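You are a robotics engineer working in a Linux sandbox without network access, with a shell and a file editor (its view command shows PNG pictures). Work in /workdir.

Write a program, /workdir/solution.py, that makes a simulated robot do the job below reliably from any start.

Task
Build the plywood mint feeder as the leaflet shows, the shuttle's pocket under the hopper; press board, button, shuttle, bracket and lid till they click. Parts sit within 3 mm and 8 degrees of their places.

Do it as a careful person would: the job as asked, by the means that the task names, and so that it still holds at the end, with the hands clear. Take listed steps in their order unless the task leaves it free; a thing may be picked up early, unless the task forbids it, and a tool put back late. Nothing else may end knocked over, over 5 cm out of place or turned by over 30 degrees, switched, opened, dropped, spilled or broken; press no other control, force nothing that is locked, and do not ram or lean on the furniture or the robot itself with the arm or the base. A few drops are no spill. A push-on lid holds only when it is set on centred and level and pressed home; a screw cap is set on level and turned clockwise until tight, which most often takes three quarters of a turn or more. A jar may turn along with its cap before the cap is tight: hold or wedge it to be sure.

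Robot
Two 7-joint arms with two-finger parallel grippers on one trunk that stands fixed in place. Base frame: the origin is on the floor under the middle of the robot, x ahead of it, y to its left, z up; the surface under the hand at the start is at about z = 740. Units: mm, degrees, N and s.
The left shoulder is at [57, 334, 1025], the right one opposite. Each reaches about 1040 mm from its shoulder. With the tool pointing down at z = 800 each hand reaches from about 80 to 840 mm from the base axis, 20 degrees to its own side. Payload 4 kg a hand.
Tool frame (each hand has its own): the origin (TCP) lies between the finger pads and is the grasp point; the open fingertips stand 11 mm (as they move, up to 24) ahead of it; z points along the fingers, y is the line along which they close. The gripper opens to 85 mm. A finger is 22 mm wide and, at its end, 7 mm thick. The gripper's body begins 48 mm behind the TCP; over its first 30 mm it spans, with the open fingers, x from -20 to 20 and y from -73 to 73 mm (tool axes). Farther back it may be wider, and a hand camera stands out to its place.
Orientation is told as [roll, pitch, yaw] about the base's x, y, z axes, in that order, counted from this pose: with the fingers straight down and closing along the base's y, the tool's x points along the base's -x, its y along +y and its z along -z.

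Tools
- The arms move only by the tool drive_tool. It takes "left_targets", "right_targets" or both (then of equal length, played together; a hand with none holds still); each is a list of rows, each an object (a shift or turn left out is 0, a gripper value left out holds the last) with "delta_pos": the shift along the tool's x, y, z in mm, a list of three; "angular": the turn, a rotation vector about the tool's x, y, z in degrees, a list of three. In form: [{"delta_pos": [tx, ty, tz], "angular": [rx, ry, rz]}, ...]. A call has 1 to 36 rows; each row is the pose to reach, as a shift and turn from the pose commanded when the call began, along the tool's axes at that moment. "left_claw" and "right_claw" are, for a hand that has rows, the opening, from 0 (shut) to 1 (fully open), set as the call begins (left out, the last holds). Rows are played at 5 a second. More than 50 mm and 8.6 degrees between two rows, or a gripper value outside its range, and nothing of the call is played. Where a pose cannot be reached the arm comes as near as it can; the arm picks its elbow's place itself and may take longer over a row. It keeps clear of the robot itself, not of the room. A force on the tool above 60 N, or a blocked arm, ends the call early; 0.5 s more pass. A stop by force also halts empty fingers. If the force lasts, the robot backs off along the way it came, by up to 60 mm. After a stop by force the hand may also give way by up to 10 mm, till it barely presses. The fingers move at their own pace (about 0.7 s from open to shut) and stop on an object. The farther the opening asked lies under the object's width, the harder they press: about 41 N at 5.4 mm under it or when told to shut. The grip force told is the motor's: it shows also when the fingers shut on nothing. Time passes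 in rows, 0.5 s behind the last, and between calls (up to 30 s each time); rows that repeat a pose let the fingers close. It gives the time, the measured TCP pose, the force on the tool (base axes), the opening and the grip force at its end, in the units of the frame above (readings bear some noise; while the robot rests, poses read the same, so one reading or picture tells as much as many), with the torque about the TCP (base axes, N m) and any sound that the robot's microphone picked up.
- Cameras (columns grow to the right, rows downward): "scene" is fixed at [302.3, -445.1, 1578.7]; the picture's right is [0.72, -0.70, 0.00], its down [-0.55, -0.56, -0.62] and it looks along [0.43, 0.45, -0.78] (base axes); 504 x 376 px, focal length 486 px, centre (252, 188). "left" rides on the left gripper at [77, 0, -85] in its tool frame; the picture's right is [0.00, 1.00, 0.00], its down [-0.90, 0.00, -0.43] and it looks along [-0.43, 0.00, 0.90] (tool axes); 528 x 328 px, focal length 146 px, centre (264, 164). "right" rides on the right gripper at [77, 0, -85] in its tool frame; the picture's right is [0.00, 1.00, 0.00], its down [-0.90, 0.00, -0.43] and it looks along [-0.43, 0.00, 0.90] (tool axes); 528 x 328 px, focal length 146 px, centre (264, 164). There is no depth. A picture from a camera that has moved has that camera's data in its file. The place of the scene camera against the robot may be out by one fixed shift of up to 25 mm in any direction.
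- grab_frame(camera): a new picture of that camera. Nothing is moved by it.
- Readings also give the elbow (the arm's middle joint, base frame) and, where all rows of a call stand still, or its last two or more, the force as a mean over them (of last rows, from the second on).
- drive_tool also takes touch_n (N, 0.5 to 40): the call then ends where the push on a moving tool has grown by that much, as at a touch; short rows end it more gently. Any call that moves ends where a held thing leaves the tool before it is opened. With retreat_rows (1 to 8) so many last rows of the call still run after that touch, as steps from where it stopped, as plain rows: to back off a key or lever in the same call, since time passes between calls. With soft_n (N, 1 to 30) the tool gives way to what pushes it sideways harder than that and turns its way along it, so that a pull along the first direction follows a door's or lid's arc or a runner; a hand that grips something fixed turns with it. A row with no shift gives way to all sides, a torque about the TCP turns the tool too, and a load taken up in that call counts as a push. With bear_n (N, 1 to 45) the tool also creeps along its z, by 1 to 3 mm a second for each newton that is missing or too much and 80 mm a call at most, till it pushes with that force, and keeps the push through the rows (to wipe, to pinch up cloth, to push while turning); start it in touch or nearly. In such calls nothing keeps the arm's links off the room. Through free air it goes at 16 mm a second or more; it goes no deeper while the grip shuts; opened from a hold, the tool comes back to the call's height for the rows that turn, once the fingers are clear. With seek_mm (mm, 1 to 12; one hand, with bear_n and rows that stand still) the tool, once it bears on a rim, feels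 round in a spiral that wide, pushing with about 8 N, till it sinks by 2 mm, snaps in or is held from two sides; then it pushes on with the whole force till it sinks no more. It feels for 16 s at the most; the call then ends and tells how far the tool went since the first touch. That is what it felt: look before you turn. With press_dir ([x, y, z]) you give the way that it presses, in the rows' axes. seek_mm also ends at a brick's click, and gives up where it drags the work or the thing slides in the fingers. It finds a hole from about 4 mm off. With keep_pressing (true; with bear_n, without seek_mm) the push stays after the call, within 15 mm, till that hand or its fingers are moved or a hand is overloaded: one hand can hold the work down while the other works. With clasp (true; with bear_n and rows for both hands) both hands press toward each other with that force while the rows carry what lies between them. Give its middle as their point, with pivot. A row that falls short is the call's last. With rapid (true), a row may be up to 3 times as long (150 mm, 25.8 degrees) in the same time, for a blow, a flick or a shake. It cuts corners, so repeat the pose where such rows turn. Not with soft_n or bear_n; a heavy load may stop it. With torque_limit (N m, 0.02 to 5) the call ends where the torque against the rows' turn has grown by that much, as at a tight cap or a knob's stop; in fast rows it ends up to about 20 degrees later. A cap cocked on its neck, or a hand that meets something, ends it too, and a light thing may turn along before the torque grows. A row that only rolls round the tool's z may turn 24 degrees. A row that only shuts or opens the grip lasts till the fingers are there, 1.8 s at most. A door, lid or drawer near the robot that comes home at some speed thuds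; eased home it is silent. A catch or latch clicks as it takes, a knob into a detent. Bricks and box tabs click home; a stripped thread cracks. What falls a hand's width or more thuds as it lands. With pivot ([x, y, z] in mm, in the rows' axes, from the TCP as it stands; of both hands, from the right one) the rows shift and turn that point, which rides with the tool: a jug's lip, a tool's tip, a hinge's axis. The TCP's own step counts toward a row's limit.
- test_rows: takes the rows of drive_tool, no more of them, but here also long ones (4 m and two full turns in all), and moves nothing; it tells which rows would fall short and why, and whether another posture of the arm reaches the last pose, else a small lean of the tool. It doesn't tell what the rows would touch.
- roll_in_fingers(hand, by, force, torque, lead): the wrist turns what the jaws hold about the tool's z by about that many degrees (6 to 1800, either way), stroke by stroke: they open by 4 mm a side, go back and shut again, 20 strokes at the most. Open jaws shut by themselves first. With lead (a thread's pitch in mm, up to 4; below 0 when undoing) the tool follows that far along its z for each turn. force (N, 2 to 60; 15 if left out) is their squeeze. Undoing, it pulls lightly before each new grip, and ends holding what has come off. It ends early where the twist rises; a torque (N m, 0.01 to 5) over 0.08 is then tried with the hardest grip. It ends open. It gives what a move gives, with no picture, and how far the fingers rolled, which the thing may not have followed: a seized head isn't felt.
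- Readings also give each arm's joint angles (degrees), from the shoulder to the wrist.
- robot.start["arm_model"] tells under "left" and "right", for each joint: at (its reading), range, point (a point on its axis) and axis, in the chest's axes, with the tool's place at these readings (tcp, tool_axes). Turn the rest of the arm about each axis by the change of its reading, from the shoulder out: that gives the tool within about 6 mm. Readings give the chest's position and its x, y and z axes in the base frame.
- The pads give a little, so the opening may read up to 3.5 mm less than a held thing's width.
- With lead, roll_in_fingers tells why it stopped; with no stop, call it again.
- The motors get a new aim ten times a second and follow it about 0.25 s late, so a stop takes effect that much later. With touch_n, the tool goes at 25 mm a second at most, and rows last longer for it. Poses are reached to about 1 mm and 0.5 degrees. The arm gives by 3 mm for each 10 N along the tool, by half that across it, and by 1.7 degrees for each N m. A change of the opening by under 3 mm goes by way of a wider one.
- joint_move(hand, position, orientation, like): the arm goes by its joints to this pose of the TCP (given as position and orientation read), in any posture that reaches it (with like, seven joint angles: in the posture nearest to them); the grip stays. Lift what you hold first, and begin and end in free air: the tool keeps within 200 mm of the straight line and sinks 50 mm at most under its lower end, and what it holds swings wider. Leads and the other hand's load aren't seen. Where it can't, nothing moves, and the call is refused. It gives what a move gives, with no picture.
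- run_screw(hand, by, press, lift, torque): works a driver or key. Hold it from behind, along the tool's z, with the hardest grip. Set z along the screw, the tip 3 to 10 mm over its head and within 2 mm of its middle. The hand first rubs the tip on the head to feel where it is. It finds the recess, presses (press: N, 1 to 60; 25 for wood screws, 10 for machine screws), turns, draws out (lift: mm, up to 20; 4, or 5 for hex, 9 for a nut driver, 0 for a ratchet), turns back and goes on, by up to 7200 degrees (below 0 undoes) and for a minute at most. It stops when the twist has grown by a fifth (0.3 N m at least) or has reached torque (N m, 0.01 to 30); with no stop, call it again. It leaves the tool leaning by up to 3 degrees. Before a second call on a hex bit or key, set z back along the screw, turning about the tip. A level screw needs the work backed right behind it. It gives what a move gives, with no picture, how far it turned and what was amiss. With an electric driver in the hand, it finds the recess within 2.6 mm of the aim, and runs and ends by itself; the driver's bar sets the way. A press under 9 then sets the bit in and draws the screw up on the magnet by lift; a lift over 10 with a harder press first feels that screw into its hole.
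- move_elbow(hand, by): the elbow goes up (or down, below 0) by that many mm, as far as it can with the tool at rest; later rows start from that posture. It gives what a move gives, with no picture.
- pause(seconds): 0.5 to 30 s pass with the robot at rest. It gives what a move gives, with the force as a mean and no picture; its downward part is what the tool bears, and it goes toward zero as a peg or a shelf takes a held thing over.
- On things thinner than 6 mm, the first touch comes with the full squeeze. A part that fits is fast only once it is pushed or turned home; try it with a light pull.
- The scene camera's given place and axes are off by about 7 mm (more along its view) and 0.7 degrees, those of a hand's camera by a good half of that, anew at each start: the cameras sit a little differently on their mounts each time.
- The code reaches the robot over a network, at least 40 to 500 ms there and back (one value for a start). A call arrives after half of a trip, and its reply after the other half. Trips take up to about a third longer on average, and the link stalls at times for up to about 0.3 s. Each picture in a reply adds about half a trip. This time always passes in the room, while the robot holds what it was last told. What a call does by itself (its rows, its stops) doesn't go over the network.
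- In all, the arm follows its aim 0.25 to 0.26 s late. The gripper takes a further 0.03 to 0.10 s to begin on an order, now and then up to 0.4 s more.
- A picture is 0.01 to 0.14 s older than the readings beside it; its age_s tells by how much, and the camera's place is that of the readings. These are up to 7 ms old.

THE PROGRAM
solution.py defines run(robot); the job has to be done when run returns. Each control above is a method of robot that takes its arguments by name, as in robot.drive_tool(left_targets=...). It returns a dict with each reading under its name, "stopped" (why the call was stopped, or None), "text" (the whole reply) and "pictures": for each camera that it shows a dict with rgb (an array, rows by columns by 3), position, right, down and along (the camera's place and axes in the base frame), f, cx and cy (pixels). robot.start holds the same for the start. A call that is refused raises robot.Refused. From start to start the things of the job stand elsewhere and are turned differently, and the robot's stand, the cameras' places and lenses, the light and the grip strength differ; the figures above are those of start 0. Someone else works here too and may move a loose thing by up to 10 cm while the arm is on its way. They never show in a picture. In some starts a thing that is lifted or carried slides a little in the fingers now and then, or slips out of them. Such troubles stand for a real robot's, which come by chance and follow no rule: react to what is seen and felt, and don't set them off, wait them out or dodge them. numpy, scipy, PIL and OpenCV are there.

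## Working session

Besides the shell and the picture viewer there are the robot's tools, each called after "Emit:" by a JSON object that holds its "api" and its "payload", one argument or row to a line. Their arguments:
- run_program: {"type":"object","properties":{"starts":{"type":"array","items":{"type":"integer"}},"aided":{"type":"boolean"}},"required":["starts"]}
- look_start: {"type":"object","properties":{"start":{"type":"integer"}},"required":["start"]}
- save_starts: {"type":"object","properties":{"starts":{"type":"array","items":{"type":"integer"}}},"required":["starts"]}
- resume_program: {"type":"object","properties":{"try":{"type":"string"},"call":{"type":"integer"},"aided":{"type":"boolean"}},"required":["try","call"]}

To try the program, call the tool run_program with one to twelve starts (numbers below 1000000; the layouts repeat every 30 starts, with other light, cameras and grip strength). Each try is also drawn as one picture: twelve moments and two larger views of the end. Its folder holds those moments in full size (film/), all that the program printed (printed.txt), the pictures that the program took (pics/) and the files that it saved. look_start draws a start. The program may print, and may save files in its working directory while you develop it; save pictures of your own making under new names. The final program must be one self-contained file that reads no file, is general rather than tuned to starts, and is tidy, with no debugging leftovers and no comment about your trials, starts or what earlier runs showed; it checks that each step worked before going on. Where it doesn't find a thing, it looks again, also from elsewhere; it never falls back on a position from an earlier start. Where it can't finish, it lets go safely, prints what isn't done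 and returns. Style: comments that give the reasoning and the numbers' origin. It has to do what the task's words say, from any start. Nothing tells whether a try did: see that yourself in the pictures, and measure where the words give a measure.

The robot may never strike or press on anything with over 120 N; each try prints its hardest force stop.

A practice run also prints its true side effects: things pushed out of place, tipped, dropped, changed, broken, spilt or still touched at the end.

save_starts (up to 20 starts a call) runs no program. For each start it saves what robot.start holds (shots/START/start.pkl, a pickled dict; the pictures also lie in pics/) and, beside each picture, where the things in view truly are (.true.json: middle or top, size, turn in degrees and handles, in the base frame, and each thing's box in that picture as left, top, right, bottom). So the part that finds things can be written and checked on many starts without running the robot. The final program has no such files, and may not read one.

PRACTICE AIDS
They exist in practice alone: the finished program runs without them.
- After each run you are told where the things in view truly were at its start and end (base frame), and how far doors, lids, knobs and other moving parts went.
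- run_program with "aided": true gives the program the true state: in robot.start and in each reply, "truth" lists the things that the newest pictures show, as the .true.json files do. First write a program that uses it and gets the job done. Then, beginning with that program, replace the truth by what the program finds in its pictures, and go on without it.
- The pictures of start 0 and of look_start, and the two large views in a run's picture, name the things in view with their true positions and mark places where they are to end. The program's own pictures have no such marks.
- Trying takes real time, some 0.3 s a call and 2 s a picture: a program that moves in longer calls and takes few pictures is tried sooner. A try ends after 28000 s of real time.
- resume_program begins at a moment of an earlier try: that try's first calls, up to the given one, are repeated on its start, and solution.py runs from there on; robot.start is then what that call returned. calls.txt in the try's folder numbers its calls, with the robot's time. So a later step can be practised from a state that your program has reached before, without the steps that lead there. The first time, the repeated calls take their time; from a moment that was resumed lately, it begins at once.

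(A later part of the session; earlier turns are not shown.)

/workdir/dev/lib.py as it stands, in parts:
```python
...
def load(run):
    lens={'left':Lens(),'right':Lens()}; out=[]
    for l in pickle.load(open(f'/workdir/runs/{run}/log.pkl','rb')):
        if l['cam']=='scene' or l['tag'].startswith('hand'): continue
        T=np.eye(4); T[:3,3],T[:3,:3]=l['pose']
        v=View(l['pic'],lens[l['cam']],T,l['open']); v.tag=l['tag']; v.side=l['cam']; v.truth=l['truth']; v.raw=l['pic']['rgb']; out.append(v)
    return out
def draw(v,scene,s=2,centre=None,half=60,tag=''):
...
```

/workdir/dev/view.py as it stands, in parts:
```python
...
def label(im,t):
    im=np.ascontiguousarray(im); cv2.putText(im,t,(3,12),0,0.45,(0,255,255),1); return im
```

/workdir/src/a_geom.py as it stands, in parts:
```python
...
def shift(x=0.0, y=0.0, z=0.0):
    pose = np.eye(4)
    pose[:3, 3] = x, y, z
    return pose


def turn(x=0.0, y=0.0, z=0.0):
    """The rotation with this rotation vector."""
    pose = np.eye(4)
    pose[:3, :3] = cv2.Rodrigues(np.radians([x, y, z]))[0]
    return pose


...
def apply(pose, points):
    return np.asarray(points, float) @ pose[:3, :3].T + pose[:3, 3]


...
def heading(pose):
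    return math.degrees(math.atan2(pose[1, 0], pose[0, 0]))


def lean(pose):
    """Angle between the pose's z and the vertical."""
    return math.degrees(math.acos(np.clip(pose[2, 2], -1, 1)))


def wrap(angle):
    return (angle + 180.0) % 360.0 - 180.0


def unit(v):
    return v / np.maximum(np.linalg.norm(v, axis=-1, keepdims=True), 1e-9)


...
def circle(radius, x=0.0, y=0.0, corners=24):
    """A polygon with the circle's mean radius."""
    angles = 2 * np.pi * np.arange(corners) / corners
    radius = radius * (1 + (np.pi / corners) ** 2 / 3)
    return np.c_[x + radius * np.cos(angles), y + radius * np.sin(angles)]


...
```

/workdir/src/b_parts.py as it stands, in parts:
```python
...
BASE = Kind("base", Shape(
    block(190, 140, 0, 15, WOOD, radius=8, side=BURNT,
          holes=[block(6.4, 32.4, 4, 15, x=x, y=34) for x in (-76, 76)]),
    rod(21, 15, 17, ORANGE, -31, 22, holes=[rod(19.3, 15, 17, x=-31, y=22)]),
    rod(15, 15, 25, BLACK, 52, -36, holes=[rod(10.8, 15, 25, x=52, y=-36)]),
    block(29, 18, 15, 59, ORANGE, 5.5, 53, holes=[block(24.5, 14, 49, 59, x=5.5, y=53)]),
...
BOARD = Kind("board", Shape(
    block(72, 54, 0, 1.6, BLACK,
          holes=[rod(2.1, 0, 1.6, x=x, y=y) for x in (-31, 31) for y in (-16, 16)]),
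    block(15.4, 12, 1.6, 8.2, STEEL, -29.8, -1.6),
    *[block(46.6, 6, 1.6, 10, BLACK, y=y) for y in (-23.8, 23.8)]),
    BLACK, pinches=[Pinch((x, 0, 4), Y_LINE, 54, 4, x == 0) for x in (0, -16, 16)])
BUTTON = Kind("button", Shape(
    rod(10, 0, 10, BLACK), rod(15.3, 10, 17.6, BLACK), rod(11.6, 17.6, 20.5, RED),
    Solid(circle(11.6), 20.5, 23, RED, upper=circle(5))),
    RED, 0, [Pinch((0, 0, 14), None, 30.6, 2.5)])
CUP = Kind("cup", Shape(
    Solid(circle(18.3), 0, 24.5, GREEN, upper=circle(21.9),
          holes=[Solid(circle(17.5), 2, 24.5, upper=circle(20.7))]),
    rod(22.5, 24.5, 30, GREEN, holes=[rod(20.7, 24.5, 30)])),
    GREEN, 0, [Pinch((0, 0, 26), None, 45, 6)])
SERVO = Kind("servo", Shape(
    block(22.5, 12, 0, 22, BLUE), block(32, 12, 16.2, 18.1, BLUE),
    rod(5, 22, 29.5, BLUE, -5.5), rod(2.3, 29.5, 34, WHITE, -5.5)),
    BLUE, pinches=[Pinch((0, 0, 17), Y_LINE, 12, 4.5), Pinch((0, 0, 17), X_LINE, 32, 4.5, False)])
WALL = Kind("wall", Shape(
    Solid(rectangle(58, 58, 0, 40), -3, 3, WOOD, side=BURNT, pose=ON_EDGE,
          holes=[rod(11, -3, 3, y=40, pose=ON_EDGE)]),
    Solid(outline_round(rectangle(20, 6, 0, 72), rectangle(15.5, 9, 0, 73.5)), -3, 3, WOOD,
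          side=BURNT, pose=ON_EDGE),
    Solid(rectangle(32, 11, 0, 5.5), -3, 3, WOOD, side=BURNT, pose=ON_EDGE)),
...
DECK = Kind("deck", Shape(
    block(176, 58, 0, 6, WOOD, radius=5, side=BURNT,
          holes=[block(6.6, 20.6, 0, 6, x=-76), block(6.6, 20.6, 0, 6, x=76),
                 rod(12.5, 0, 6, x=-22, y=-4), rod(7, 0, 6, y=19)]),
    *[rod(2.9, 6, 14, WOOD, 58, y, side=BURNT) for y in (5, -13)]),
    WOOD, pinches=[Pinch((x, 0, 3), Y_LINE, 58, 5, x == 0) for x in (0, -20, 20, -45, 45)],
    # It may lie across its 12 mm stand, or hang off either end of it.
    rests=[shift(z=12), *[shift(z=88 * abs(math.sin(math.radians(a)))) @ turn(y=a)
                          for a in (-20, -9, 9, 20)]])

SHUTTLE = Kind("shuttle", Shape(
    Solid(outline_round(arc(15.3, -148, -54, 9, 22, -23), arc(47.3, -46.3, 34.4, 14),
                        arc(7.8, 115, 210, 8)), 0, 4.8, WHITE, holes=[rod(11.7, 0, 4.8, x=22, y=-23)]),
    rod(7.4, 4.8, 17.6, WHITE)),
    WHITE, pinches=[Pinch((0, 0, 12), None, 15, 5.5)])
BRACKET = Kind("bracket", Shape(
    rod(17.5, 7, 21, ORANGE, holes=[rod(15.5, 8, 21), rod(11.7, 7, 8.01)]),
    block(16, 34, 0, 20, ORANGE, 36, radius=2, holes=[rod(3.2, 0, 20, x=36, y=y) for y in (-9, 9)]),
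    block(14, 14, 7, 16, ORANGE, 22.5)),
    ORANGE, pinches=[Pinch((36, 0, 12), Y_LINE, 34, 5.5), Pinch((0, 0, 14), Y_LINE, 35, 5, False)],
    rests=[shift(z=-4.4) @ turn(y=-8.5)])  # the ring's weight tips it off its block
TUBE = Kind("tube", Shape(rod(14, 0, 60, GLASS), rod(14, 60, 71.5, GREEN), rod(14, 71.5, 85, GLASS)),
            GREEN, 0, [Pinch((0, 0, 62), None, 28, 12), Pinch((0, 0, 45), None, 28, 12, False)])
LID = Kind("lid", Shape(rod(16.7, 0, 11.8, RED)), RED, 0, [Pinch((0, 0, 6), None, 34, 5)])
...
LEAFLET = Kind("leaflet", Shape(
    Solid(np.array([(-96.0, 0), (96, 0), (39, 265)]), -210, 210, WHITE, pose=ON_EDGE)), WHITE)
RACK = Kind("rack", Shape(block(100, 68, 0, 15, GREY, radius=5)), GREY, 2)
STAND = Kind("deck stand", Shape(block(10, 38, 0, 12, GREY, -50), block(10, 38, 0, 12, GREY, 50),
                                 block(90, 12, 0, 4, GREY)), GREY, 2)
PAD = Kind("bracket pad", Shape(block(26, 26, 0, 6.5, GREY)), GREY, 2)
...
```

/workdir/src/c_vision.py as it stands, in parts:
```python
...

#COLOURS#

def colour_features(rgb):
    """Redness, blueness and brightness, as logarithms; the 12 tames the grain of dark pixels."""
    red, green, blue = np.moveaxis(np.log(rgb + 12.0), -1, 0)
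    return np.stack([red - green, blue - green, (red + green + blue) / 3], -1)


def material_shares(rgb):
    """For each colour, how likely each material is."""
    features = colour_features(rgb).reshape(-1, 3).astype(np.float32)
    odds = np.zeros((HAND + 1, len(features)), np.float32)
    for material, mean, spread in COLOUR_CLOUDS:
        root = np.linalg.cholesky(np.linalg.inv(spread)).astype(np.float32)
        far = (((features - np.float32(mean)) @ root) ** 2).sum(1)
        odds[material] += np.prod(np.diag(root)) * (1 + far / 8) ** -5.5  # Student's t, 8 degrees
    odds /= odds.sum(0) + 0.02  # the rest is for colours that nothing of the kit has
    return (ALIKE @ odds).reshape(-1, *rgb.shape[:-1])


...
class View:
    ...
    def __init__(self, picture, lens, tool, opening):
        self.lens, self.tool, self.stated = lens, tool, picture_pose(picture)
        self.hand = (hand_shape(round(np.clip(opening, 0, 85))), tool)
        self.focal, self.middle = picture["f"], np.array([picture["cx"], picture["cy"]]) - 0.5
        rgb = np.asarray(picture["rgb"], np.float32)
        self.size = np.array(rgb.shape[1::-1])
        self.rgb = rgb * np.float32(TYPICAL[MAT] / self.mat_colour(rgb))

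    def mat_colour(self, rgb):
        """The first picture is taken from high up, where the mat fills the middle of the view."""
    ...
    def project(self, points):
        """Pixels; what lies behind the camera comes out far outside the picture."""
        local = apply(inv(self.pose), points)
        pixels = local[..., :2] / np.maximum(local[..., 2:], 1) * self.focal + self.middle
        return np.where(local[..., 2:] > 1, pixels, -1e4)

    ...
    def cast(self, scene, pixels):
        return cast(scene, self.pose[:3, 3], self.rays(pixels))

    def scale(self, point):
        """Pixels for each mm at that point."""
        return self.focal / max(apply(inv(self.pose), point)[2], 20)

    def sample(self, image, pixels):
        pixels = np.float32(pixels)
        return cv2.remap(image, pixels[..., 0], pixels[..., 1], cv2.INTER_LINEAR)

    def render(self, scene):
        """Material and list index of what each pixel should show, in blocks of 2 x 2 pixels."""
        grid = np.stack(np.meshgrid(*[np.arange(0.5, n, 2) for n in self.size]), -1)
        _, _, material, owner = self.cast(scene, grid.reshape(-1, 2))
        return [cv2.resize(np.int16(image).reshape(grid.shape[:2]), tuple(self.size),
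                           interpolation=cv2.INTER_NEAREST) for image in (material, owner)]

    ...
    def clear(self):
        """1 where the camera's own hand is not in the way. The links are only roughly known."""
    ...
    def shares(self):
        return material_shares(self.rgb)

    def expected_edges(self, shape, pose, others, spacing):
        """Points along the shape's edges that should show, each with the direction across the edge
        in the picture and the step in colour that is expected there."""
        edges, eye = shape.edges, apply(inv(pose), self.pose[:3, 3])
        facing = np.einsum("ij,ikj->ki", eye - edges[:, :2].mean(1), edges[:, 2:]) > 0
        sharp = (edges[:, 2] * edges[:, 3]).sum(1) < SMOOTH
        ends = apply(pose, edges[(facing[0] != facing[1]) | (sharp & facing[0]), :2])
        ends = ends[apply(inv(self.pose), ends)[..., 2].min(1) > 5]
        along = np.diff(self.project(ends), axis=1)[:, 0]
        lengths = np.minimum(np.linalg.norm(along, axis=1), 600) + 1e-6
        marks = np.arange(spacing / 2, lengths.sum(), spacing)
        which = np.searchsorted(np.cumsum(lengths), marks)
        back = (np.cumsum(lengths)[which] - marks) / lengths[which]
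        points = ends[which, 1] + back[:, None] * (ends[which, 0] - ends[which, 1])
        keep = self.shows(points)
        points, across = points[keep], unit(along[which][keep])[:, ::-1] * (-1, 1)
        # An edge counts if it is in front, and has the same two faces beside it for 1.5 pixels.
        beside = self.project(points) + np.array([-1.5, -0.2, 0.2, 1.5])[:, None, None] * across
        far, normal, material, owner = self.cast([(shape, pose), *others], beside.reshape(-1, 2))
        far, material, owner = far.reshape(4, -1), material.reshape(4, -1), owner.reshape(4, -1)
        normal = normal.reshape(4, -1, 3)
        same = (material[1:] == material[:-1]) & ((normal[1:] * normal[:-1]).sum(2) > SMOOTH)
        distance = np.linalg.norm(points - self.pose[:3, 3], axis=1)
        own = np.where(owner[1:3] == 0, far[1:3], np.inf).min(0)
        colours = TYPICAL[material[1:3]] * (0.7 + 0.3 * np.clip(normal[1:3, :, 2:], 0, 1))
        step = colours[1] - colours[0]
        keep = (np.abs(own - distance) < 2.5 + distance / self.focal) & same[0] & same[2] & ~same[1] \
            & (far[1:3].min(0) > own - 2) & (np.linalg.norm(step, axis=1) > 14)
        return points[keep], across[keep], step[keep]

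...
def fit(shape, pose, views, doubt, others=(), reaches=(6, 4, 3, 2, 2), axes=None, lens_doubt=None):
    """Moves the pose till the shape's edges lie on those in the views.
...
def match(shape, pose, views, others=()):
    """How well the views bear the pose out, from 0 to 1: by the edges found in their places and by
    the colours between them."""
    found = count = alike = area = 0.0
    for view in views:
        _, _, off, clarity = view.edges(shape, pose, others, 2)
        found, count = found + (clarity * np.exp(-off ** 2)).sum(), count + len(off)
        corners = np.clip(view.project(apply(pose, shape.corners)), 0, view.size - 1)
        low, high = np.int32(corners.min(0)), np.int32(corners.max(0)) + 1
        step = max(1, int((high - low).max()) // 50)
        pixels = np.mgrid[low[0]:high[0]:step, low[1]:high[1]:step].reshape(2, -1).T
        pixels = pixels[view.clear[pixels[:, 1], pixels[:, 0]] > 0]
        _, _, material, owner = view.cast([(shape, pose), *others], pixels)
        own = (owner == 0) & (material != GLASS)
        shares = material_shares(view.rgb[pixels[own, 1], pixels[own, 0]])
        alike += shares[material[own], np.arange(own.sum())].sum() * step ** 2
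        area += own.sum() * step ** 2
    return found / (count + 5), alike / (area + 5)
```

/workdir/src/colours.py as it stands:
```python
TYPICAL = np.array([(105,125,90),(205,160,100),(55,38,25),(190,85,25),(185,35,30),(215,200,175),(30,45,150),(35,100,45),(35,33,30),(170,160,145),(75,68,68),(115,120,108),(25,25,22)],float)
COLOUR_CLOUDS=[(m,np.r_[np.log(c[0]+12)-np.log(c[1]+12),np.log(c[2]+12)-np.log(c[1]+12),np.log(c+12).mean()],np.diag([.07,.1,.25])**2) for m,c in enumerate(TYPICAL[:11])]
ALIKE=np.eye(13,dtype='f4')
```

```bash
cd /workdir; sed -i 's/return (ALIKE @ odds).reshape(-1, \*rgb.shape\[:-1\])/return (ALIKE @ odds).reshape(len(ALIKE), *rgb.shape[:-1])/' src/c_vision.py; time python3 dev/c2.py
```

```text
008_start2 left [0.8  0.57 0.  ] [-1.16 -1.06 -0.97] [0.02 0.19 0.19] [0.77 0.89] [114. 132. 100.]
008_start2 right [0.53 0.75 0.  ] [ 0.86 -0.46  6.21] [ 0.12 -0.13  0.15] [0.84 0.89] [112. 126.  94.]
 base 0.9 [0.8  0.89] servo 0.6 [0.66 0.28] cup 0.3 [0.69 0.58] wall 0.6 [0.73 0.65] wall 0.7 [0.74 0.72] deck 0.7 [0.94 0.88] tube 0.3 [0.6  0.44] board 0.6 [0.74 0.54] button 0.6 [0.79 0.43] shuttle 0.3 [0.76 0.52] bracket 1.0 [0.77 0.53] lid 0.6 [0.91 0.54] leaflet 2.8 [0.69 0.41] rack 0.4 [0.85 0.39]
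009_start5 left [ 0.39 -0.59  0.  ] [ 1.04  0.77 -1.11] [ 0.16  0.11 -0.36] [0.8  0.81] [141. 163. 123.]
009_start5 right [-0.43 -0.2   0.  ] [  2.41   1.55 -11.24] [ 0.13  0.19 -0.14] [0.84 0.87] [132. 143. 105.]
 base 0.4 [0.81 0.84] servo 0.8 [0.69 0.29] cup 0.4 [0.63 0.74] wall 0.1 [0.69 0.58] wall 0.4 [0.66 0.51] deck 0.3 [0.83 0.9 ] tube 0.2 [0.68 0.54] board 0.3 [0.72 0.48] button 0.3 [0.87 0.38] shuttle 0.6 [0.81 0.46] bracket 0.7 [0.78 0.51] lid 0.8 [0.89 0.11] leaflet 3.3 [0.63 0.39] rack 0.5 [0.81 0.44]
009_start13 left [-0.01 -0.73  0.  ] [-0.41 -0.35  5.39] [ 0.35 -0.31  0.02] [0.76 0.89] [125. 146. 110.]
009_start13 right [1.03 0.57 0.  ] [ 2.65 -2.66 -7.73] [-0.19  0.02  0.04] [0.81 0.84] [128. 143. 107.]
 base 0.4 [0.73 0.88] servo 1.0 [0.53 0.32] cup 0.6 [0.67 0.6 ] wall 0.2 [0.57 0.49] wall 0.1 [0.57 0.61] deck 2.9 [0.37 0.86] tube 0.5 [0.58 0.56] board 0.5 [0.57 0.54] button 1.4 [0.85 0.42] shuttle 0.3 [0.77 0.5 ] bracket 0.6 [0.7  0.76] lid 1.1 [0.81 0.36] leaflet 2.4 [0.65 0.36] rack 0.7 [0.7 0.4]
009_start0 left [0.6  0.39 0.  ] [-1.33 -1.25  5.27] [0.04 0.19 0.05] [0.86 0.88] [129. 146. 107.]
009_start0 right [0.2  0.85 0.  ] [-5.17 -1.36 -4.52] [-0.22  0.12  0.07] [0.77 0.86] [109. 122.  92.]
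 base 0.7 [0.81 0.87] servo 1.7 [0.66 0.3 ] cup 0.2 [0.74 0.65] wall 0.6 [0.75 0.63] wall 0.7 [0.76 0.67] deck 1.2 [0.92 0.86] tube 0.5 [0.63 0.7 ] board 0.4 [0.73 0.7 ] button 0.2 [0.74 0.47] shuttle 0.9 [0.81 0.44] bracket 0.7 [0.75 0.57] lid 1.3 [0.81 0.6 ] leaflet 3.2 [0.74 0.36] rack 0.5 [0.9  0.33]
009_start9 left [-0.08 -0.93  0.  ] [3.12 0.07 2.15] [-0.24  0.04  0.01] [0.85 0.83] [140. 160. 126.]
009_start9 right [-0.29 -0.58  0.  ] [-0.66 -1.3   2.83] [ 0.3   0.2  -0.01] [0.88 0.85] [141. 156. 121.]
 base 0.7 [0.87 0.84] servo 0.3 [0.77 0.47] cup 1.0 [0.82 0.58] wall 0.2 [0.82 0.65] wall 0.3 [0.78 0.67] deck 0.2 [0.92 0.83] tube 0.7 [0.7  0.76] board 0.1 [0.78 0.68] button 0.3 [0.93 0.39] shuttle 0.5 [0.76 0.33] bracket 0.5 [0.82 0.38] lid 0.8 [0.93 0.46] leaflet 3.1 [0.77 0.34] rack 0.3 [0.88 0.46]
009_start16 left [-0.12 -0.93  0.  ] [-3.02 -0.8  -2.99] [-0.02  0.13 -0.12] [0.79 0.89] [120. 115.  74.]
009_start16 right [ 0.56 -0.59  0.  ] [ 5.17 -2.4  -2.47] [-0.17 -0.39 -0.23] [0.76 0.88] [117. 133.  96.]
 base 0.8 [0.76 0.89] servo 0.6 [0.48 0.19] cup 0.8 [0.64 0.59] wall 0.5 [0.68 0.59] wall 0.3 [0.65 0.61] deck 1.4 [0.79 0.9 ] tube 0.4 [0.62 0.48] board 0.5 [0.66 0.33] button 0.4 [0.81 0.35] shuttle 0.9 [0.77 0.56] bracket 0.7 [0.69 0.58] lid 0.4 [0.81 0.62] leaflet 2.4 [0.7  0.42] rack 0.6 [0.77 0.43]
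009_start1 left [1.   0.76 0.  ] [-1.5  -3.32 -4.75] [0.   0.34 0.03] [0.78 0.9 ] [125. 140. 107.]
009_start1 right [0.37 0.79 0.  ] [ 7.94  0.36 -0.76] [0.15 0.43 0.17] [0.86 0.89] [126. 140. 104.]
 base 1.1 [0.81 0.89] servo 0.8 [0.75 0.45] cup 1.2 [0.76 0.62] wall 0.8 [0.64 0.52] wall 0.9 [0.67 0.49] deck 1.6 [0.23 0.67] tube 1.4 [0.61 0.65] board 1.1 [0.72 0.6 ] button 0.8 [0.81 0.6 ] shuttle 0.5 [0.86 0.52] bracket 0.7 [0.7  0.64] lid 1.4 [0.88 0.26] leaflet 3.0 [0.71 0.4 ] rack 0.8 [0.82 0.48]
009_start10 left [-0.69 -1.2   0.  ] [ 1.88 -3.54 -2.91] [-0.06 -0.14 -0.39] [0.77 0.86] [133. 149. 106.]
009_start10 right [ 0.23 -0.82  0.  ] [-1.99 -0.1  -5.38] [ 0.35 -0.46 -0.38] [0.75 0.87] [106. 120.  85.]
 base 0.9 [0.75 0.87] servo 1.3 [0.68 0.36] cup 0.7 [0.56 0.79] wall 0.8 [0.69 0.59] wall 1.0 [0.74 0.62] deck 0.6 [0.78 0.9 ] tube 0.4 [0.53 0.3 ] board 0.9 [0.68 0.59] button 0.9 [0.65 0.42] shuttle 1.0 [0.78 0.54] bracket 0.9 [0.65 0.7 ] lid 1.0 [0.86 0.56] leaflet 3.0 [0.73 0.41] rack 1.0 [0.85 0.39]
009_start19 left [0.44 0.65 0.  ] [-2.39  3.01 -0.11] [ 0.15  0.19 -0.02] [0.72 0.88] [122. 143. 104.]
009_start19 right [0.16 0.53 0.  ] [-3.13  2.35 -6.97] [-0.05 -0.11 -0.09] [0.85 0.9 ] [ 98. 111.  79.]
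 base 0.6 [0.79 0.89] servo 0.4 [0.68 0.46] cup 0.3 [0.69 0.59] wall 0.6 [0.61 0.58] wall 0.7 [0.62 0.52] deck 1.1 [0.81 0.93] tube 1.0 [0.64 0.55] board 0.3 [0.67 0.54] button 0.1 [0.84 0.29] shuttle 0.5 [0.85 0.56] bracket 1.6 [0.79 0.68] lid 0.5 [0.83 0.5 ] leaflet 2.3 [0.7  0.43] rack 0.8 [0.77 0.46]
real	0m28.077s
user	0m32.941s
sys	0m0.634s
```

```bash
cd /workdir; cat > dev/c3.py <<'E'
exec(open('/workdir/dev/lib.py').read())
D=pickle.load(open('/workdir/dev/c2.pkl','rb'))
MN="mat wood burnt orange red white blue green black steel grey glass".split()
rows=[r for run in D for r in D[run]['data']]
M=np.array([r[0] for r in rows]); O=np.array([r[1] for r in rows]); C=np.array([r[2:] for r in rows]); F=colour_features(C)
for m in range(12):
    for o in np.unique(O[M==m]):
        s=(M==m)&(O==o)
        if s.sum()>30: print(MN[m],o,s.sum(),np.median(C[s],0).round(),np.median(F[s],0),F[s].std(0))
cols=[(0,200,0),(0,200,255),(30,60,110),(0,120,255),(0,0,255),(255,255,255),(255,0,0),(0,90,0),(0,0,0),(255,255,0),(255,0,255),(200,150,150)]
im=np.full((600,1600,3),128,'u1')
for m in range(12):
    ii=np.flatnonzero((M==m)&(O!='leaflet')); ii=np.random.choice(ii,min(1500,len(ii)))
    for f in F[ii]:
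        cv2.circle(im,(int(250+f[0]*300),int(300-f[1]*250)),1,cols[m],-1); cv2.circle(im,(int(1050+f[0]*300),int(590-(f[2]-2.8)*200)),1,cols[m],-1)
cv2.imwrite('/tmp/a.png',im)
E
python3 dev/c3.py
```

```text
mat mat 57600 [107. 127.  92.] [-0.15 -0.29  4.78] [0.02 0.02 0.1 ]
wood base 34176 [180. 148.  89.] [ 0.18 -0.45  4.98] [0.03 0.04 0.09]
wood deck 12583 [176. 144.  86.] [ 0.19 -0.46  4.96] [0.04 0.05 0.14]
wood wall 7200 [101.  81.  46.] [ 0.2  -0.47  4.44] [0.03 0.04 0.15]
burnt base 14190 [39. 32. 18.] [ 0.16 -0.37  3.69] [0.14 0.19 0.32]
burnt deck 345 [39. 29. 13.] [ 0.26 -0.5   3.62] [0.12 0.17 0.54]
burnt wall 5900 [73. 57. 39.] [ 0.21 -0.3   4.2 ] [0.04 0.07 0.16]
orange base 17183 [132.  63.  16.] [ 0.65 -0.97  4.22] [0.09 0.18 0.23]
orange bracket 14795 [146.  75.  26.] [ 0.6  -0.81  4.39] [0.17 0.23 0.39]
red button 5909 [175.  53.  40.] [ 1.03 -0.23  4.44] [0.21 0.06 0.22]
red lid 12067 [177.  52.  39.] [ 1.03 -0.23  4.44] [0.18 0.07 0.28]
white leaflet 43603 [180. 174. 145.] [ 0.04 -0.18  5.18] [0.12 0.1  0.31]
white shuttle 5682 [200. 199. 169.] [ 0.02 -0.16  5.3 ] [0.03 0.03 0.2 ]
blue servo 8059 [38. 51. 89.] [-0.21  0.52  4.24] [0.12 0.27 0.31]
green cup 23005 [21. 55. 23.] [-0.72 -0.66  3.75] [0.24 0.16 0.38]
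green tube 2064 [36. 82. 39.] [-0.68 -0.65  4.12] [0.13 0.07 0.11]
black base 7029 [39. 31. 19.] [ 0.15 -0.28  3.69] [0.11 0.19 0.36]
black board 23659 [45. 43. 33.] [ 0.04 -0.18  3.95] [0.06 0.08 0.48]
black button 2183 [28. 28. 20.] [ 0.01 -0.21  3.62] [0.16 0.08 0.32]
steel board 2241 [141. 135. 110.] [ 0.03 -0.18  4.94] [0.06 0.07 0.51]
grey rack 30993 [59. 58. 49.] [ 0.02 -0.12  4.21] [0.03 0.04 0.15]
glass tube 20058 [ 91. 103.  80.] [-0.1  -0.22  4.63] [0.04 0.03 0.14]
```

View /tmp/a.png

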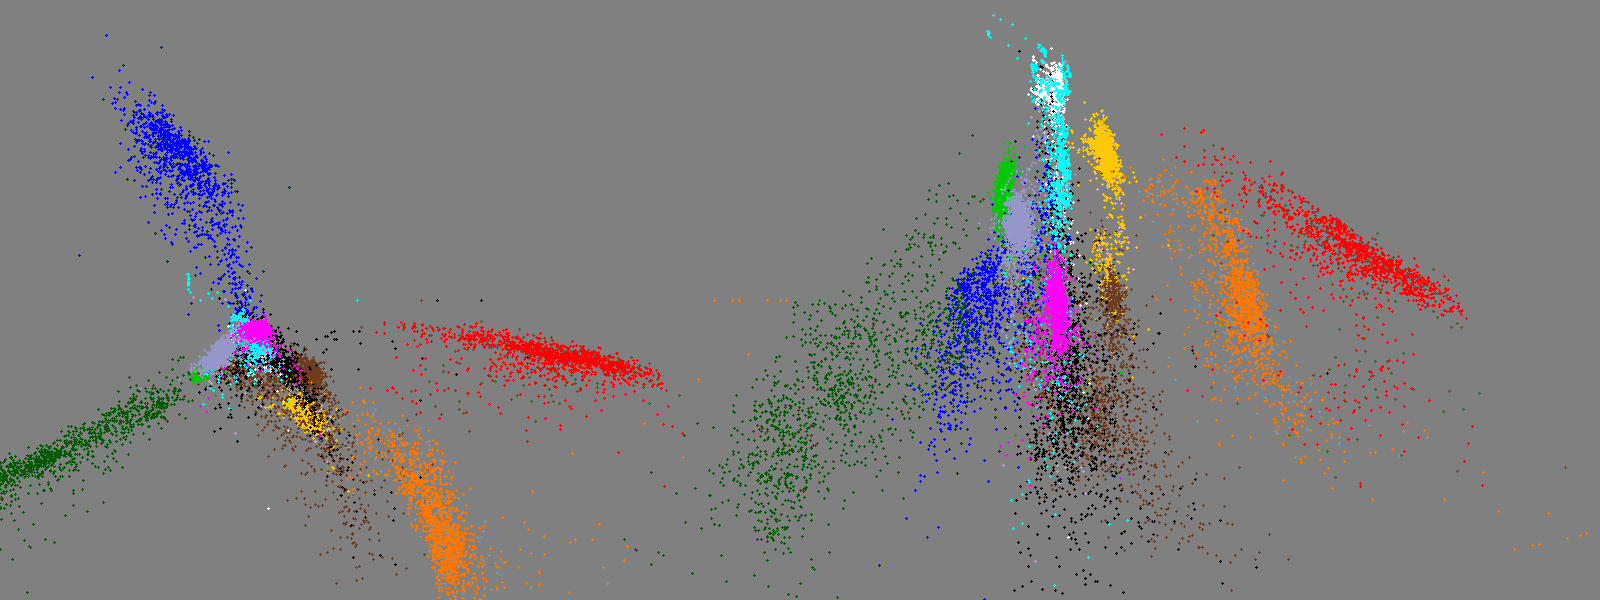

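```bash
cd /workdir; cat > dev/c4.py <<'E'
exec(open('/workdir/dev/lib.py').read())
D=pickle.load(open('/workdir/dev/c2.pkl','rb'))
MN="mat wood burnt orange red white blue green black steel grey glass".upper().split()
rows=[r for run in D for r in D[run]['data']]
M=np.array([r[0] for r in rows]); O=np.array([r[1] for r in rows]); C=np.array([r[2:] for r in rows]); F=colour_features(C)
for m,os_ in((0,['mat']),(1,['base','deck']),(1,['wall']),(2,['wall']),(2,['base']),(3,['base','bracket']),(4,['lid','button']),(5,['shuttle']),(6,['servo']),(7,['cup','tube']),(8,['board','button']),(9,['board']),(10,['rack']),(11,['tube'])):
    f=F[(M==m)&np.isin(O,os_)]; w=np.ones(len(f))
    for _ in range(15):
        mu=(f*w[:,None]).sum(0)/w.sum(); d=f-mu; S=(d*w[:,None]).T@d/len(f); w=11/(8+(d@np.linalg.inv(S)*d).sum(1))
    S=S*1.3+np.diag([.02,.025,.12])**2; sd=np.sqrt(np.diag(S)); R=S/sd/sd[:,None]
    t=lambda v:'('+', '.join(f'{x:.2f}' for x in v)+')'
    print(f'    ({MN[m]}, {t(mu)}, {t(sd)}, {t([R[0,1],R[0,2],R[1,2]])}),')
E
python3 dev/c4.py > /tmp/tab.txt; cat /tmp/tab.txt
python3 - <<'E'
tab=open('/tmp/tab.txt').read()
s=open('/workdir/src/c_vision.py').read()
s=s.replace('#COLOURS#','''# The colours below are measured in pictures that were scaled to give the mat the first of them.
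TYPICAL = np.array([(105, 125, 90), (180, 148, 89), (65, 50, 32), (165, 82, 26), (180, 52, 39),
                    (205, 202, 172), (42, 56, 110), (34, 84, 36), (45, 43, 33), (160, 155, 128),
                    (62, 61, 52), (140, 158, 123), (25, 25, 22)], float)  # of a face that looks up

# For each material, in light and in shade: the mean, spread and correlations of colour_features.
COLOUR_CLOUDS = (
'''+tab+''')

# Gloss and shade make one material look like another; that counts for so much.
ALIKE = np.eye(HAND + 1, dtype=np.float32)
ALIKE[WOOD, BURNT] = ALIKE[BLACK, BURNT] = ALIKE[BURNT, GREY] = ALIKE[STEEL, GREY] = 0.5
ALIKE[BURNT, WOOD] = ALIKE[BLACK, STEEL] = ALIKE[WHITE, STEEL] = ALIKE[GREY, BLACK] = 0.7
ALIKE[BURNT, BLACK] = ALIKE[BLACK, GREY] = ALIKE[STEEL, WHITE] = 1.0
ALIKE[MAT, GLASS] = ALIKE[GLASS, MAT] = ALIKE[STEEL, BLACK] = 0.3''')
s=s.replace('''    for material, mean, spread in COLOUR_CLOUDS:
        root = np.linalg.cholesky(np.linalg.inv(spread)).astype(np.float32)
''','''    for material, mean, spread, (a, b, c) in COLOUR_CLOUDS:
        cloud = np.outer(spread, spread) * [[1, a, b], [a, 1, c], [b, c, 1]]
        root = np.linalg.cholesky(np.linalg.inv(cloud)).astype(np.float32)
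''')
s=s.replace("(0.7 + 0.3 * np.clip","(0.65 + 0.35 * np.clip")
s=s.replace("odds /= odds.sum(0) + 0.02 ","odds /= odds.sum(0) + 0.1 ")
s=s.replace('''        self.rgb = rgb * np.float32(TYPICAL[MAT] / self.mat_colour(rgb))
''','''        self.rgb = rgb * np.float32(TYPICAL[MAT] / self.mat_colour(rgb))
        self.claims = {}
''')
s=s.replace('''    def expected_edges(self''','''    def unclaimed(self, things):
        """1 where the picture shows something else than the hand and these things."""
        mask = self.clear.copy()
        for thing in things:
            key = (thing.kind.name, thing.pose.tobytes())
            if key not in self.claims:
                material, owner = self.render([thing.body])
                agrees = np.take_along_axis(self.shares, material[None], 0)[0] > 0.4
                claim = (owner == 0) & (agrees | (thing.kind is LEAFLET))  # it pictures every part
                self.claims[key] = cv2.dilate(np.uint8(claim), np.ones((3, 3), np.uint8)) > 0
            mask[self.claims[key]] = 0
        return np.float32(mask)

    def expected_edges(self''')
s=s.replace("own = (owner == 0) & (material != GLASS)","own = owner == 0")
open('/workdir/src/c_vision.py','w').write(s)
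s=open('/workdir/src/b_parts.py').read()
s=s.replace('''    # It may lie across its 12 mm stand, or hang off either end of it.
    rests=[shift(z=12), *[shift(z=88 * abs(math.sin(math.radians(a)))) @ turn(y=a)
                          for a in (-20, -9, 9, 20)]])''','''    # It may lie on its 12 mm stand, or hang off it with an end or with a long side.
    rests=[shift(z=12), shift(z=9) @ turn(y=6), shift(z=9) @ turn(y=-6),
           shift(z=10) @ turn(x=19), shift(z=10) @ turn(x=-19)])''')
open('/workdir/src/b_parts.py','w').write(s)
E
sed -i "s/    return s.replace('#COLOURS#'.*/    return s/" dev/lib.py; rm src/colours.py
cat > src/d_search.py <<'E'


# ---------------------------------------------------------------------------
# Finding things
# ---------------------------------------------------------------------------

TABLE = 740.0  # the height of the mat, from the robot's data sheet
CELL = 4.0  # of the maps of the table, which cover all that the arms reach
MAP_X, MAP_Y = np.meshgrid(np.arange(120, 1160, CELL), np.arange(-760, 760, CELL), indexing="ij")


def cell_of(points):
    rows = np.clip(np.round((points[..., 0] - MAP_X[0, 0]) / CELL), 0, MAP_X.shape[0] - 1)
    columns = np.clip(np.round((points[..., 1] - MAP_Y[0, 0]) / CELL), 0, MAP_X.shape[1] - 1)
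    return rows.astype(int), columns.astype(int)


class Thing:
    """A kind of thing at a pose; the pose is None while it is not known."""

    def __init__(self, kind):
        self.kind, self.pose = kind, None

    @property
    def body(self):
        return self.kind.shape, self.pose

    @property
    def middle(self):
        return apply(self.pose, self.kind.shape.centre)


def bodies(things):
    return [thing.body for thing in things]


@functools.lru_cache(64)
def height_of(shape, pose_bytes):
    eye = np.array([600.0, 0.0, 1e6])  # so far up that its rays are as good as plumb
    rays = unit(np.stack([MAP_X, MAP_Y, np.full(MAP_X.shape, TABLE)], -1).reshape(-1, 3) - eye)
    far = cast([(shape, np.frombuffer(pose_bytes).reshape(4, 4))], eye, rays)[0]
    return np.float32(np.maximum(eye[2] + rays[:, 2] * far, TABLE)).reshape(MAP_X.shape)


def height_map(things):
    heights = np.full(MAP_X.shape, TABLE, np.float32)
    for thing in things:
        heights = np.maximum(heights, height_of(thing.kind.shape, thing.pose.tobytes()))
    return heights


def colour_map(material, views, masks, heights):
    """How much the views agree that this material is at that height over each cell."""
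    points = np.stack([MAP_X, MAP_Y, heights + 0 * MAP_X], -1)
    total, weights = 0.0, 0.03  # a tenth of what a view from 270 mm weighs
    for view, mask in zip(views, masks):
        pixels = view.project(points)
        weight = view.sample(mask, pixels) * (view.focal / np.linalg.norm(points - view.pose[:3, 3], axis=2)) ** 2
        total, weights = total + weight * view.sample(view.shares[material], pixels), weights + weight
    return total / weights


def mat_area(views):
    """The cells of the mat, without a rim of 12 mm. Nothing beyond it belongs to the job."""
    green = colour_map(MAT, views, [view.unclaimed([]) for view in views], TABLE) > 0.4
    labels, count = ndimage.label(ndimage.binary_opening(green, iterations=3))
    area = np.zeros(MAP_X.shape, np.uint8)
    if count:
        largest = labels == 1 + np.argmax(np.bincount(labels.ravel())[1:])
        cv2.fillConvexPoly(area, cv2.convexHull(np.int32(np.argwhere(largest)[:, ::-1])), 1)
    return ndimage.binary_erosion(area, iterations=3)


def best_views(views, masks, point, radius, count):
    """The views that show the most of a ball there, and in the most detail."""
    ball = point + 0.6 * radius * np.r_[np.eye(3)[:2], -np.eye(3)[:2], np.zeros((1, 3))]
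    worth = [view.sample(mask, view.project(ball)[None]).mean() / np.linalg.norm(point - view.pose[:3, 3])
             for view, mask in zip(views, masks)]
    return [k for k in np.argsort(worth)[::-1][:count] if worth[k] > 0]


class Patch:
    """A small, coarse cut-out of a view, in which a drawn shape is slid over its colours."""

    def __init__(self, view, mask, point, kind, slides):
        self.view, self.kind = view, kind
        centre = view.project(point)
        ball = point + kind.shape.radius * unit(np.array(list(itertools.product((-1, 0, 1), repeat=3))))
        half = np.clip(np.abs(view.project(ball) - centre).max(), 4, 400)
        step = max(1.0, half / 18)
        moves = np.clip((view.project(point + slides) - centre) / step, -30, 30)
        inner = int(half / step) + 3
        spare = int(np.abs(moves).max()) + 2
        self.moves = moves + spare
        grid = centre + step * np.mgrid[-inner - spare:inner + spare + 1, -inner - spare:inner + spare + 1].T
        self.rays = view.rays(grid[spare:-spare, spare:-spare].reshape(-1, 2))
        self.side = 2 * inner + 1

        def cut(image):
            return view.sample(cv2.blur(image, (round(step), round(step))), grid)

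        self.mask = cut(mask)
        self.colours = {material: cut(view.shares[material] * mask)
                        for solid in kind.shape.solids for material in set(solid.materials)}

    def score(self, pose):
        """For each slide: the area whose colour fits, less that which doesn't and less the thing's
        own colour in a band around it. Also the whole area."""
        _, _, material, owner = cast([(self.kind.shape, pose)], self.view.pose[:3, 3], self.rays)
        material, inside = material.reshape(self.side, -1), np.uint8(owner == 0).reshape(self.side, -1)
        band = cv2.dilate(inside, np.ones((7, 7), np.uint8)) - cv2.dilate(inside, np.ones((3, 3), np.uint8))
        total = -0.5 * cv2.matchTemplate(self.mask, np.float32(inside), cv2.TM_CCORR)
        for each, colour in self.colours.items():
            stencil = 1.5 * inside * (material == each) - 0.7 * band * (each == self.kind.colour)
            total += cv2.matchTemplate(colour, np.float32(stencil), cv2.TM_CCORR)
        return self.view.sample(total, self.moves[None])[0], inside.sum()


def doubt_of(kind, pose, place, loose=False):
    """How far a pose may be out. What lies plainly as it was laid out has only three freedoms."""
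    plain = not loose and lean(pose) < 1.5 and kind not in (DECK, BRACKET)
    spin = kind.folds > 0 or not plain
    return np.array([place, place, 0.3, 0.2, 0.2, 2.0 * place * spin] if plain else
                    [place, place, 0.7 * place, 1.5 * place, 1.5 * place, 2.0 * place])


def merit(scores):
    """One figure for what `match` gives. Right poses get over 0.4 in a close view."""
    edges, colours = scores
    return edges * (0.4 + 0.6 * colours)


def search(kind, views, things, area, fallen=False):
    """The pose in the area that the views bear out best, and its merit; the things are known."""
    shape, others = kind.shape, bodies(things)
    masks = [view.unclaimed(things) for view in views]
    ground = ndimage.grey_opening(height_map(things), size=5) if fallen else np.full(MAP_X.shape, TABLE)
    marked = [solid.centre for solid in shape.solids if kind.colour in solid.materials]
    levels = [10.0] if kind is LEAFLET else [marked[0][2]] + [6.0] * fallen
    signs = np.max([ndimage.gaussian_filter(colour_map(kind.colour, views, masks, ground + level) * area,
                                            min(0.35 * shape.radius, 50) / CELL) for level in levels], axis=0)
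    peaks = np.argwhere((signs == ndimage.maximum_filter(signs, size=5)) & (signs > 0.25 * signs.max()) & (signs > 0.01))
    peaks = sorted(map(tuple, peaks), key=lambda cell: -signs[cell])[:4]
    span = np.linspace(-1, 1, 21) * max(14, 0.5 * shape.radius)
    slides = np.stack(np.meshgrid(span, span, [0.0]), -1).reshape(-1, 3)
    guesses = []
    for cell in peaks:
        seed = np.array([MAP_X[cell], MAP_Y[cell], ground[cell] + shape.centre[2]])
        chosen = best_views(views, masks, seed, shape.radius, 4)
        patches = [Patch(views[k], masks[k], seed, kind, slides) for k in chosen]
        for rest in (kind.rests + kind.falls if fallen else kind.rests) if patches else ():
            level = lean(rest) < 1 or lean(rest) > 179
            for yaw in range(0, 1 if level and not kind.folds else 360 // kind.folds if level else 360, 12):
                pose = shift(z=ground[cell]) @ turn(z=yaw) @ rest
                pose[:2, 3] += seed[:2] - apply(pose, shape.centre)[:2]
                scores, areas = zip(*[patch.score(pose) for patch in patches])
                scores = np.sum(scores, axis=0) / (sum(areas) + 10)
                guesses.append((scores.max(), shift(*slides[scores.argmax()]) @ pose))
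    tried, best = [], (None, 0.0)
    for score, pose in sorted(guesses, key=lambda guess: -guess[0]):
        if len(tried) == (8 if fallen else 5) or score < 0.02:
            break
        if any(gap(pose, other)[0] < 0.4 * shape.radius and gap(pose, other)[1] < 18 for other in tried):
            continue
        tried.append(pose)
        near = [views[k] for k in best_views(views, masks, apply(pose, shape.centre), shape.radius, 6)]
        if near:
            wide = max(3.0, min(9.0, 0.12 * shape.radius * near[0].scale(apply(pose, shape.centre))))
            pose = fit(shape, pose, near, doubt_of(kind, pose, 6, fallen), others,
                       (wide, wide, 0.7 * wide, 3, 2, 2))
            worth = merit(match(shape, pose, near, others))
            best = max(best, (pose, worth), key=lambda pair: pair[1])
    return best
E
cat > dev/s1.py <<'E'
exec(open('/workdir/dev/lib.py').read())
D=pickle.load(open('/workdir/dev/c2.pkl','rb'))
ims=[]
for run in sys.argv[1:] or D:
    VS=load(run); t0=time.time()
    area=mat_area(VS); things=[]; s=''
    for k in(LEAFLET,BASE,DECK,WALL,WALL,RACK,BOARD,STAND,CUP,TUBE,SHUTTLE,BRACKET,BUTTON,LID,SERVO,PAD):
        t1=time.time(); T,w=search(k,VS,things,area)
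        if T is None: s+=f' {k.name} NONE'; continue
        th=Thing(k); th.pose=T; things.append(th)
        if k is BASE:
            for side in('left','right'): fit(k.shape,T,[v for v in VS if v.side==side],[3,3,0,0,0,1],lens_doubt=[4,4,4,.5,.5,.5])
            th.pose=fit(k.shape,T,VS,[3,3,0,0,0,1])
        c=[(np.linalg.norm(apply(P,k.shape.centre)-th.middle),abs(wrap((heading(P)-heading(th.pose))*k.folds))/max(k.folds,1)) for n,P in D[run]['things'] if n==k.name]
        e=min(c) if c else (0,0)
        s+=f' {k.name[:7]} {w:.2f}'+(f' **{e[0]:.0f}/{e[1]:.0f}**' if e[0]>3 or e[1]>6 else '')+(f'({time.time()-t1:.0f}s)' if time.time()-t1>3 else '')
    print(run,f'{time.time()-t0:.0f}s',s,flush=True)
    ims.append(draw([v for v in VS if v.tag=='right1'][0],bodies(things),1.5)[:300])
cv2.imwrite('/tmp/a.png',grid(ims,2))
E
export OMP_NUM_THREADS=1 OPENBLAS_NUM_THREADS=1; time python3 dev/s1.py
```

```text
    (MAT, (-0.15, -0.29, 4.78), (0.02, 0.03, 0.14), (0.22, 0.09, 0.19)),
    (WOOD, (0.18, -0.46, 4.98), (0.03, 0.04, 0.15), (-0.49, -0.25, 0.31)),
    (WOOD, (0.20, -0.47, 4.44), (0.04, 0.05, 0.19), (-0.44, -0.02, 0.07)),
    (BURNT, (0.21, -0.31, 4.18), (0.04, 0.06, 0.19), (-0.30, -0.09, 0.15)),
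    (BURNT, (0.15, -0.41, 3.72), (0.14, 0.19, 0.33), (-0.61, -0.49, 0.27)),
    (ORANGE, (0.63, -0.90, 4.28), (0.10, 0.21, 0.33), (-0.75, -0.69, 0.56)),
    (RED, (1.03, -0.23, 4.46), (0.19, 0.06, 0.24), (-0.63, -0.62, 0.67)),
    (WHITE, (0.01, -0.16, 5.29), (0.03, 0.03, 0.16), (-0.22, -0.02, 0.20)),
    (BLUE, (-0.20, 0.46, 4.23), (0.12, 0.28, 0.33), (-0.84, 0.60, -0.47)),
    (GREEN, (-0.69, -0.64, 3.79), (0.25, 0.16, 0.42), (0.91, 0.70, 0.75)),
    (BLACK, (0.04, -0.19, 3.97), (0.06, 0.07, 0.50), (-0.08, -0.05, 0.30)),
    (STEEL, (0.03, -0.17, 4.95), (0.05, 0.06, 0.43), (-0.48, -0.15, 0.51)),
    (GREY, (0.02, -0.12, 4.21), (0.03, 0.03, 0.18), (0.06, 0.01, 0.22)),
    (GLASS, (-0.11, -0.22, 4.63), (0.03, 0.04, 0.16), (0.40, 0.12, 0.20)),
008_start2 36s  leaflet 0.15 **75/2** base 0.54(4s) deck 0.92(10s) wall 0.49 wall 0.39 rack 0.65 board 0.67(3s) deck st 0.56 cup 0.72 tube 0.47 shuttle 0.74 bracket 0.66 button 0.73 lid 0.86 servo 0.60 bracket 0.68
009_start5 35s  leaflet 0.16 **160/129** base 0.54 **4/0**(5s) deck 0.74(9s) wall 0.51 **4/0** wall 0.47 **4/0** rack 0.71 **4/0** board 0.57 **4/0** deck st 0.54 cup 0.56 **3/0** tube 0.57 shuttle 0.12 **457/71** bracket 0.65 **3/0** button 0.73 lid 0.75 **3/0** servo 0.57 bracket 0.60
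009_start13 33s  leaflet 0.17 **66/8** base 0.47 **4/0**(4s) deck 0.78 **5/1**(10s) wall 0.46 wall 0.35 rack 0.47 board 0.53 deck st 0.58 cup 0.66 tube 0.56 **3/0** shuttle 0.79 bracket 0.72 button 0.71 lid 0.77 servo 0.47 bracket 0.63
009_start0 34s  leaflet 0.28 **51/9** base 0.45(5s) deck 0.90(8s) wall 0.56 wall 0.47 rack 0.78 board 0.67 deck st 0.47 cup 0.74 tube 0.64 shuttle 0.79 bracket 0.58 button 0.72 lid 0.76 servo 0.55 bracket 0.64
009_start9 39s  leaflet 0.17 **119/35** base 0.68 **4/0**(4s) deck 0.87 **4/0**(10s) wall 0.60 wall 0.58 rack 0.81 board 0.69 deck st 0.50 cup 0.73 tube 0.58 shuttle 0.23 **283/87** bracket 0.56 **3/0**(4s) button 0.76 lid 0.86 servo 0.67 bracket 0.66
009_start16 36s  leaflet 0.12 **144/67** base 0.45(4s) deck 0.78(11s) wall 0.46 wall 0.44 rack 0.60 board 0.55 deck st 0.45 cup 0.62 tube 0.54 shuttle 0.21 **653/158** bracket 0.62 button 0.71 lid 0.77 servo 0.42 bracket 0.36
009_start1 37s  leaflet 0.16 **156/126** base 0.28 **6/0**(4s) deck 0.41 **18/1**(10s) wall 0.49 **4/0**(4s) wall 0.46 rack 0.68 **3/0** board 0.39(3s) deck stand NONE cup 0.42 **4/0** tube 0.32 shuttle 0.16 **97/72** bracket 0.22 **6/3** button 0.32 **7/0** lid 0.47 **6/0** servo 0.40 **4/1** bracket 0.31
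009_start10 36s  leaflet 0.11 **160/149** base 0.35(5s) deck 0.80(11s) wall 0.54 wall 0.44 rack 0.70 board 0.56 deck stand NONE cup 0.54 tube 0.38 shuttle 0.27 **526/61** bracket 0.59 button 0.56 lid 0.74 servo 0.51 bracket 0.55
009_start19 34s  leaflet 0.12 **142/62** base 0.40 **4/0**(3s) deck 0.83(10s) wall 0.40 **4/0** wall 0.37 **4/0** rack 0.55 board 0.56 deck st 0.22 cup 0.64 tube 0.57 shuttle 0.21 **542/6** bracket 0.71 button 0.66 lid 0.71 **4/0** servo 0.54 bracket 0.60
real	5m23.097s
user	5m5.386s
sys	0m3.037s
```

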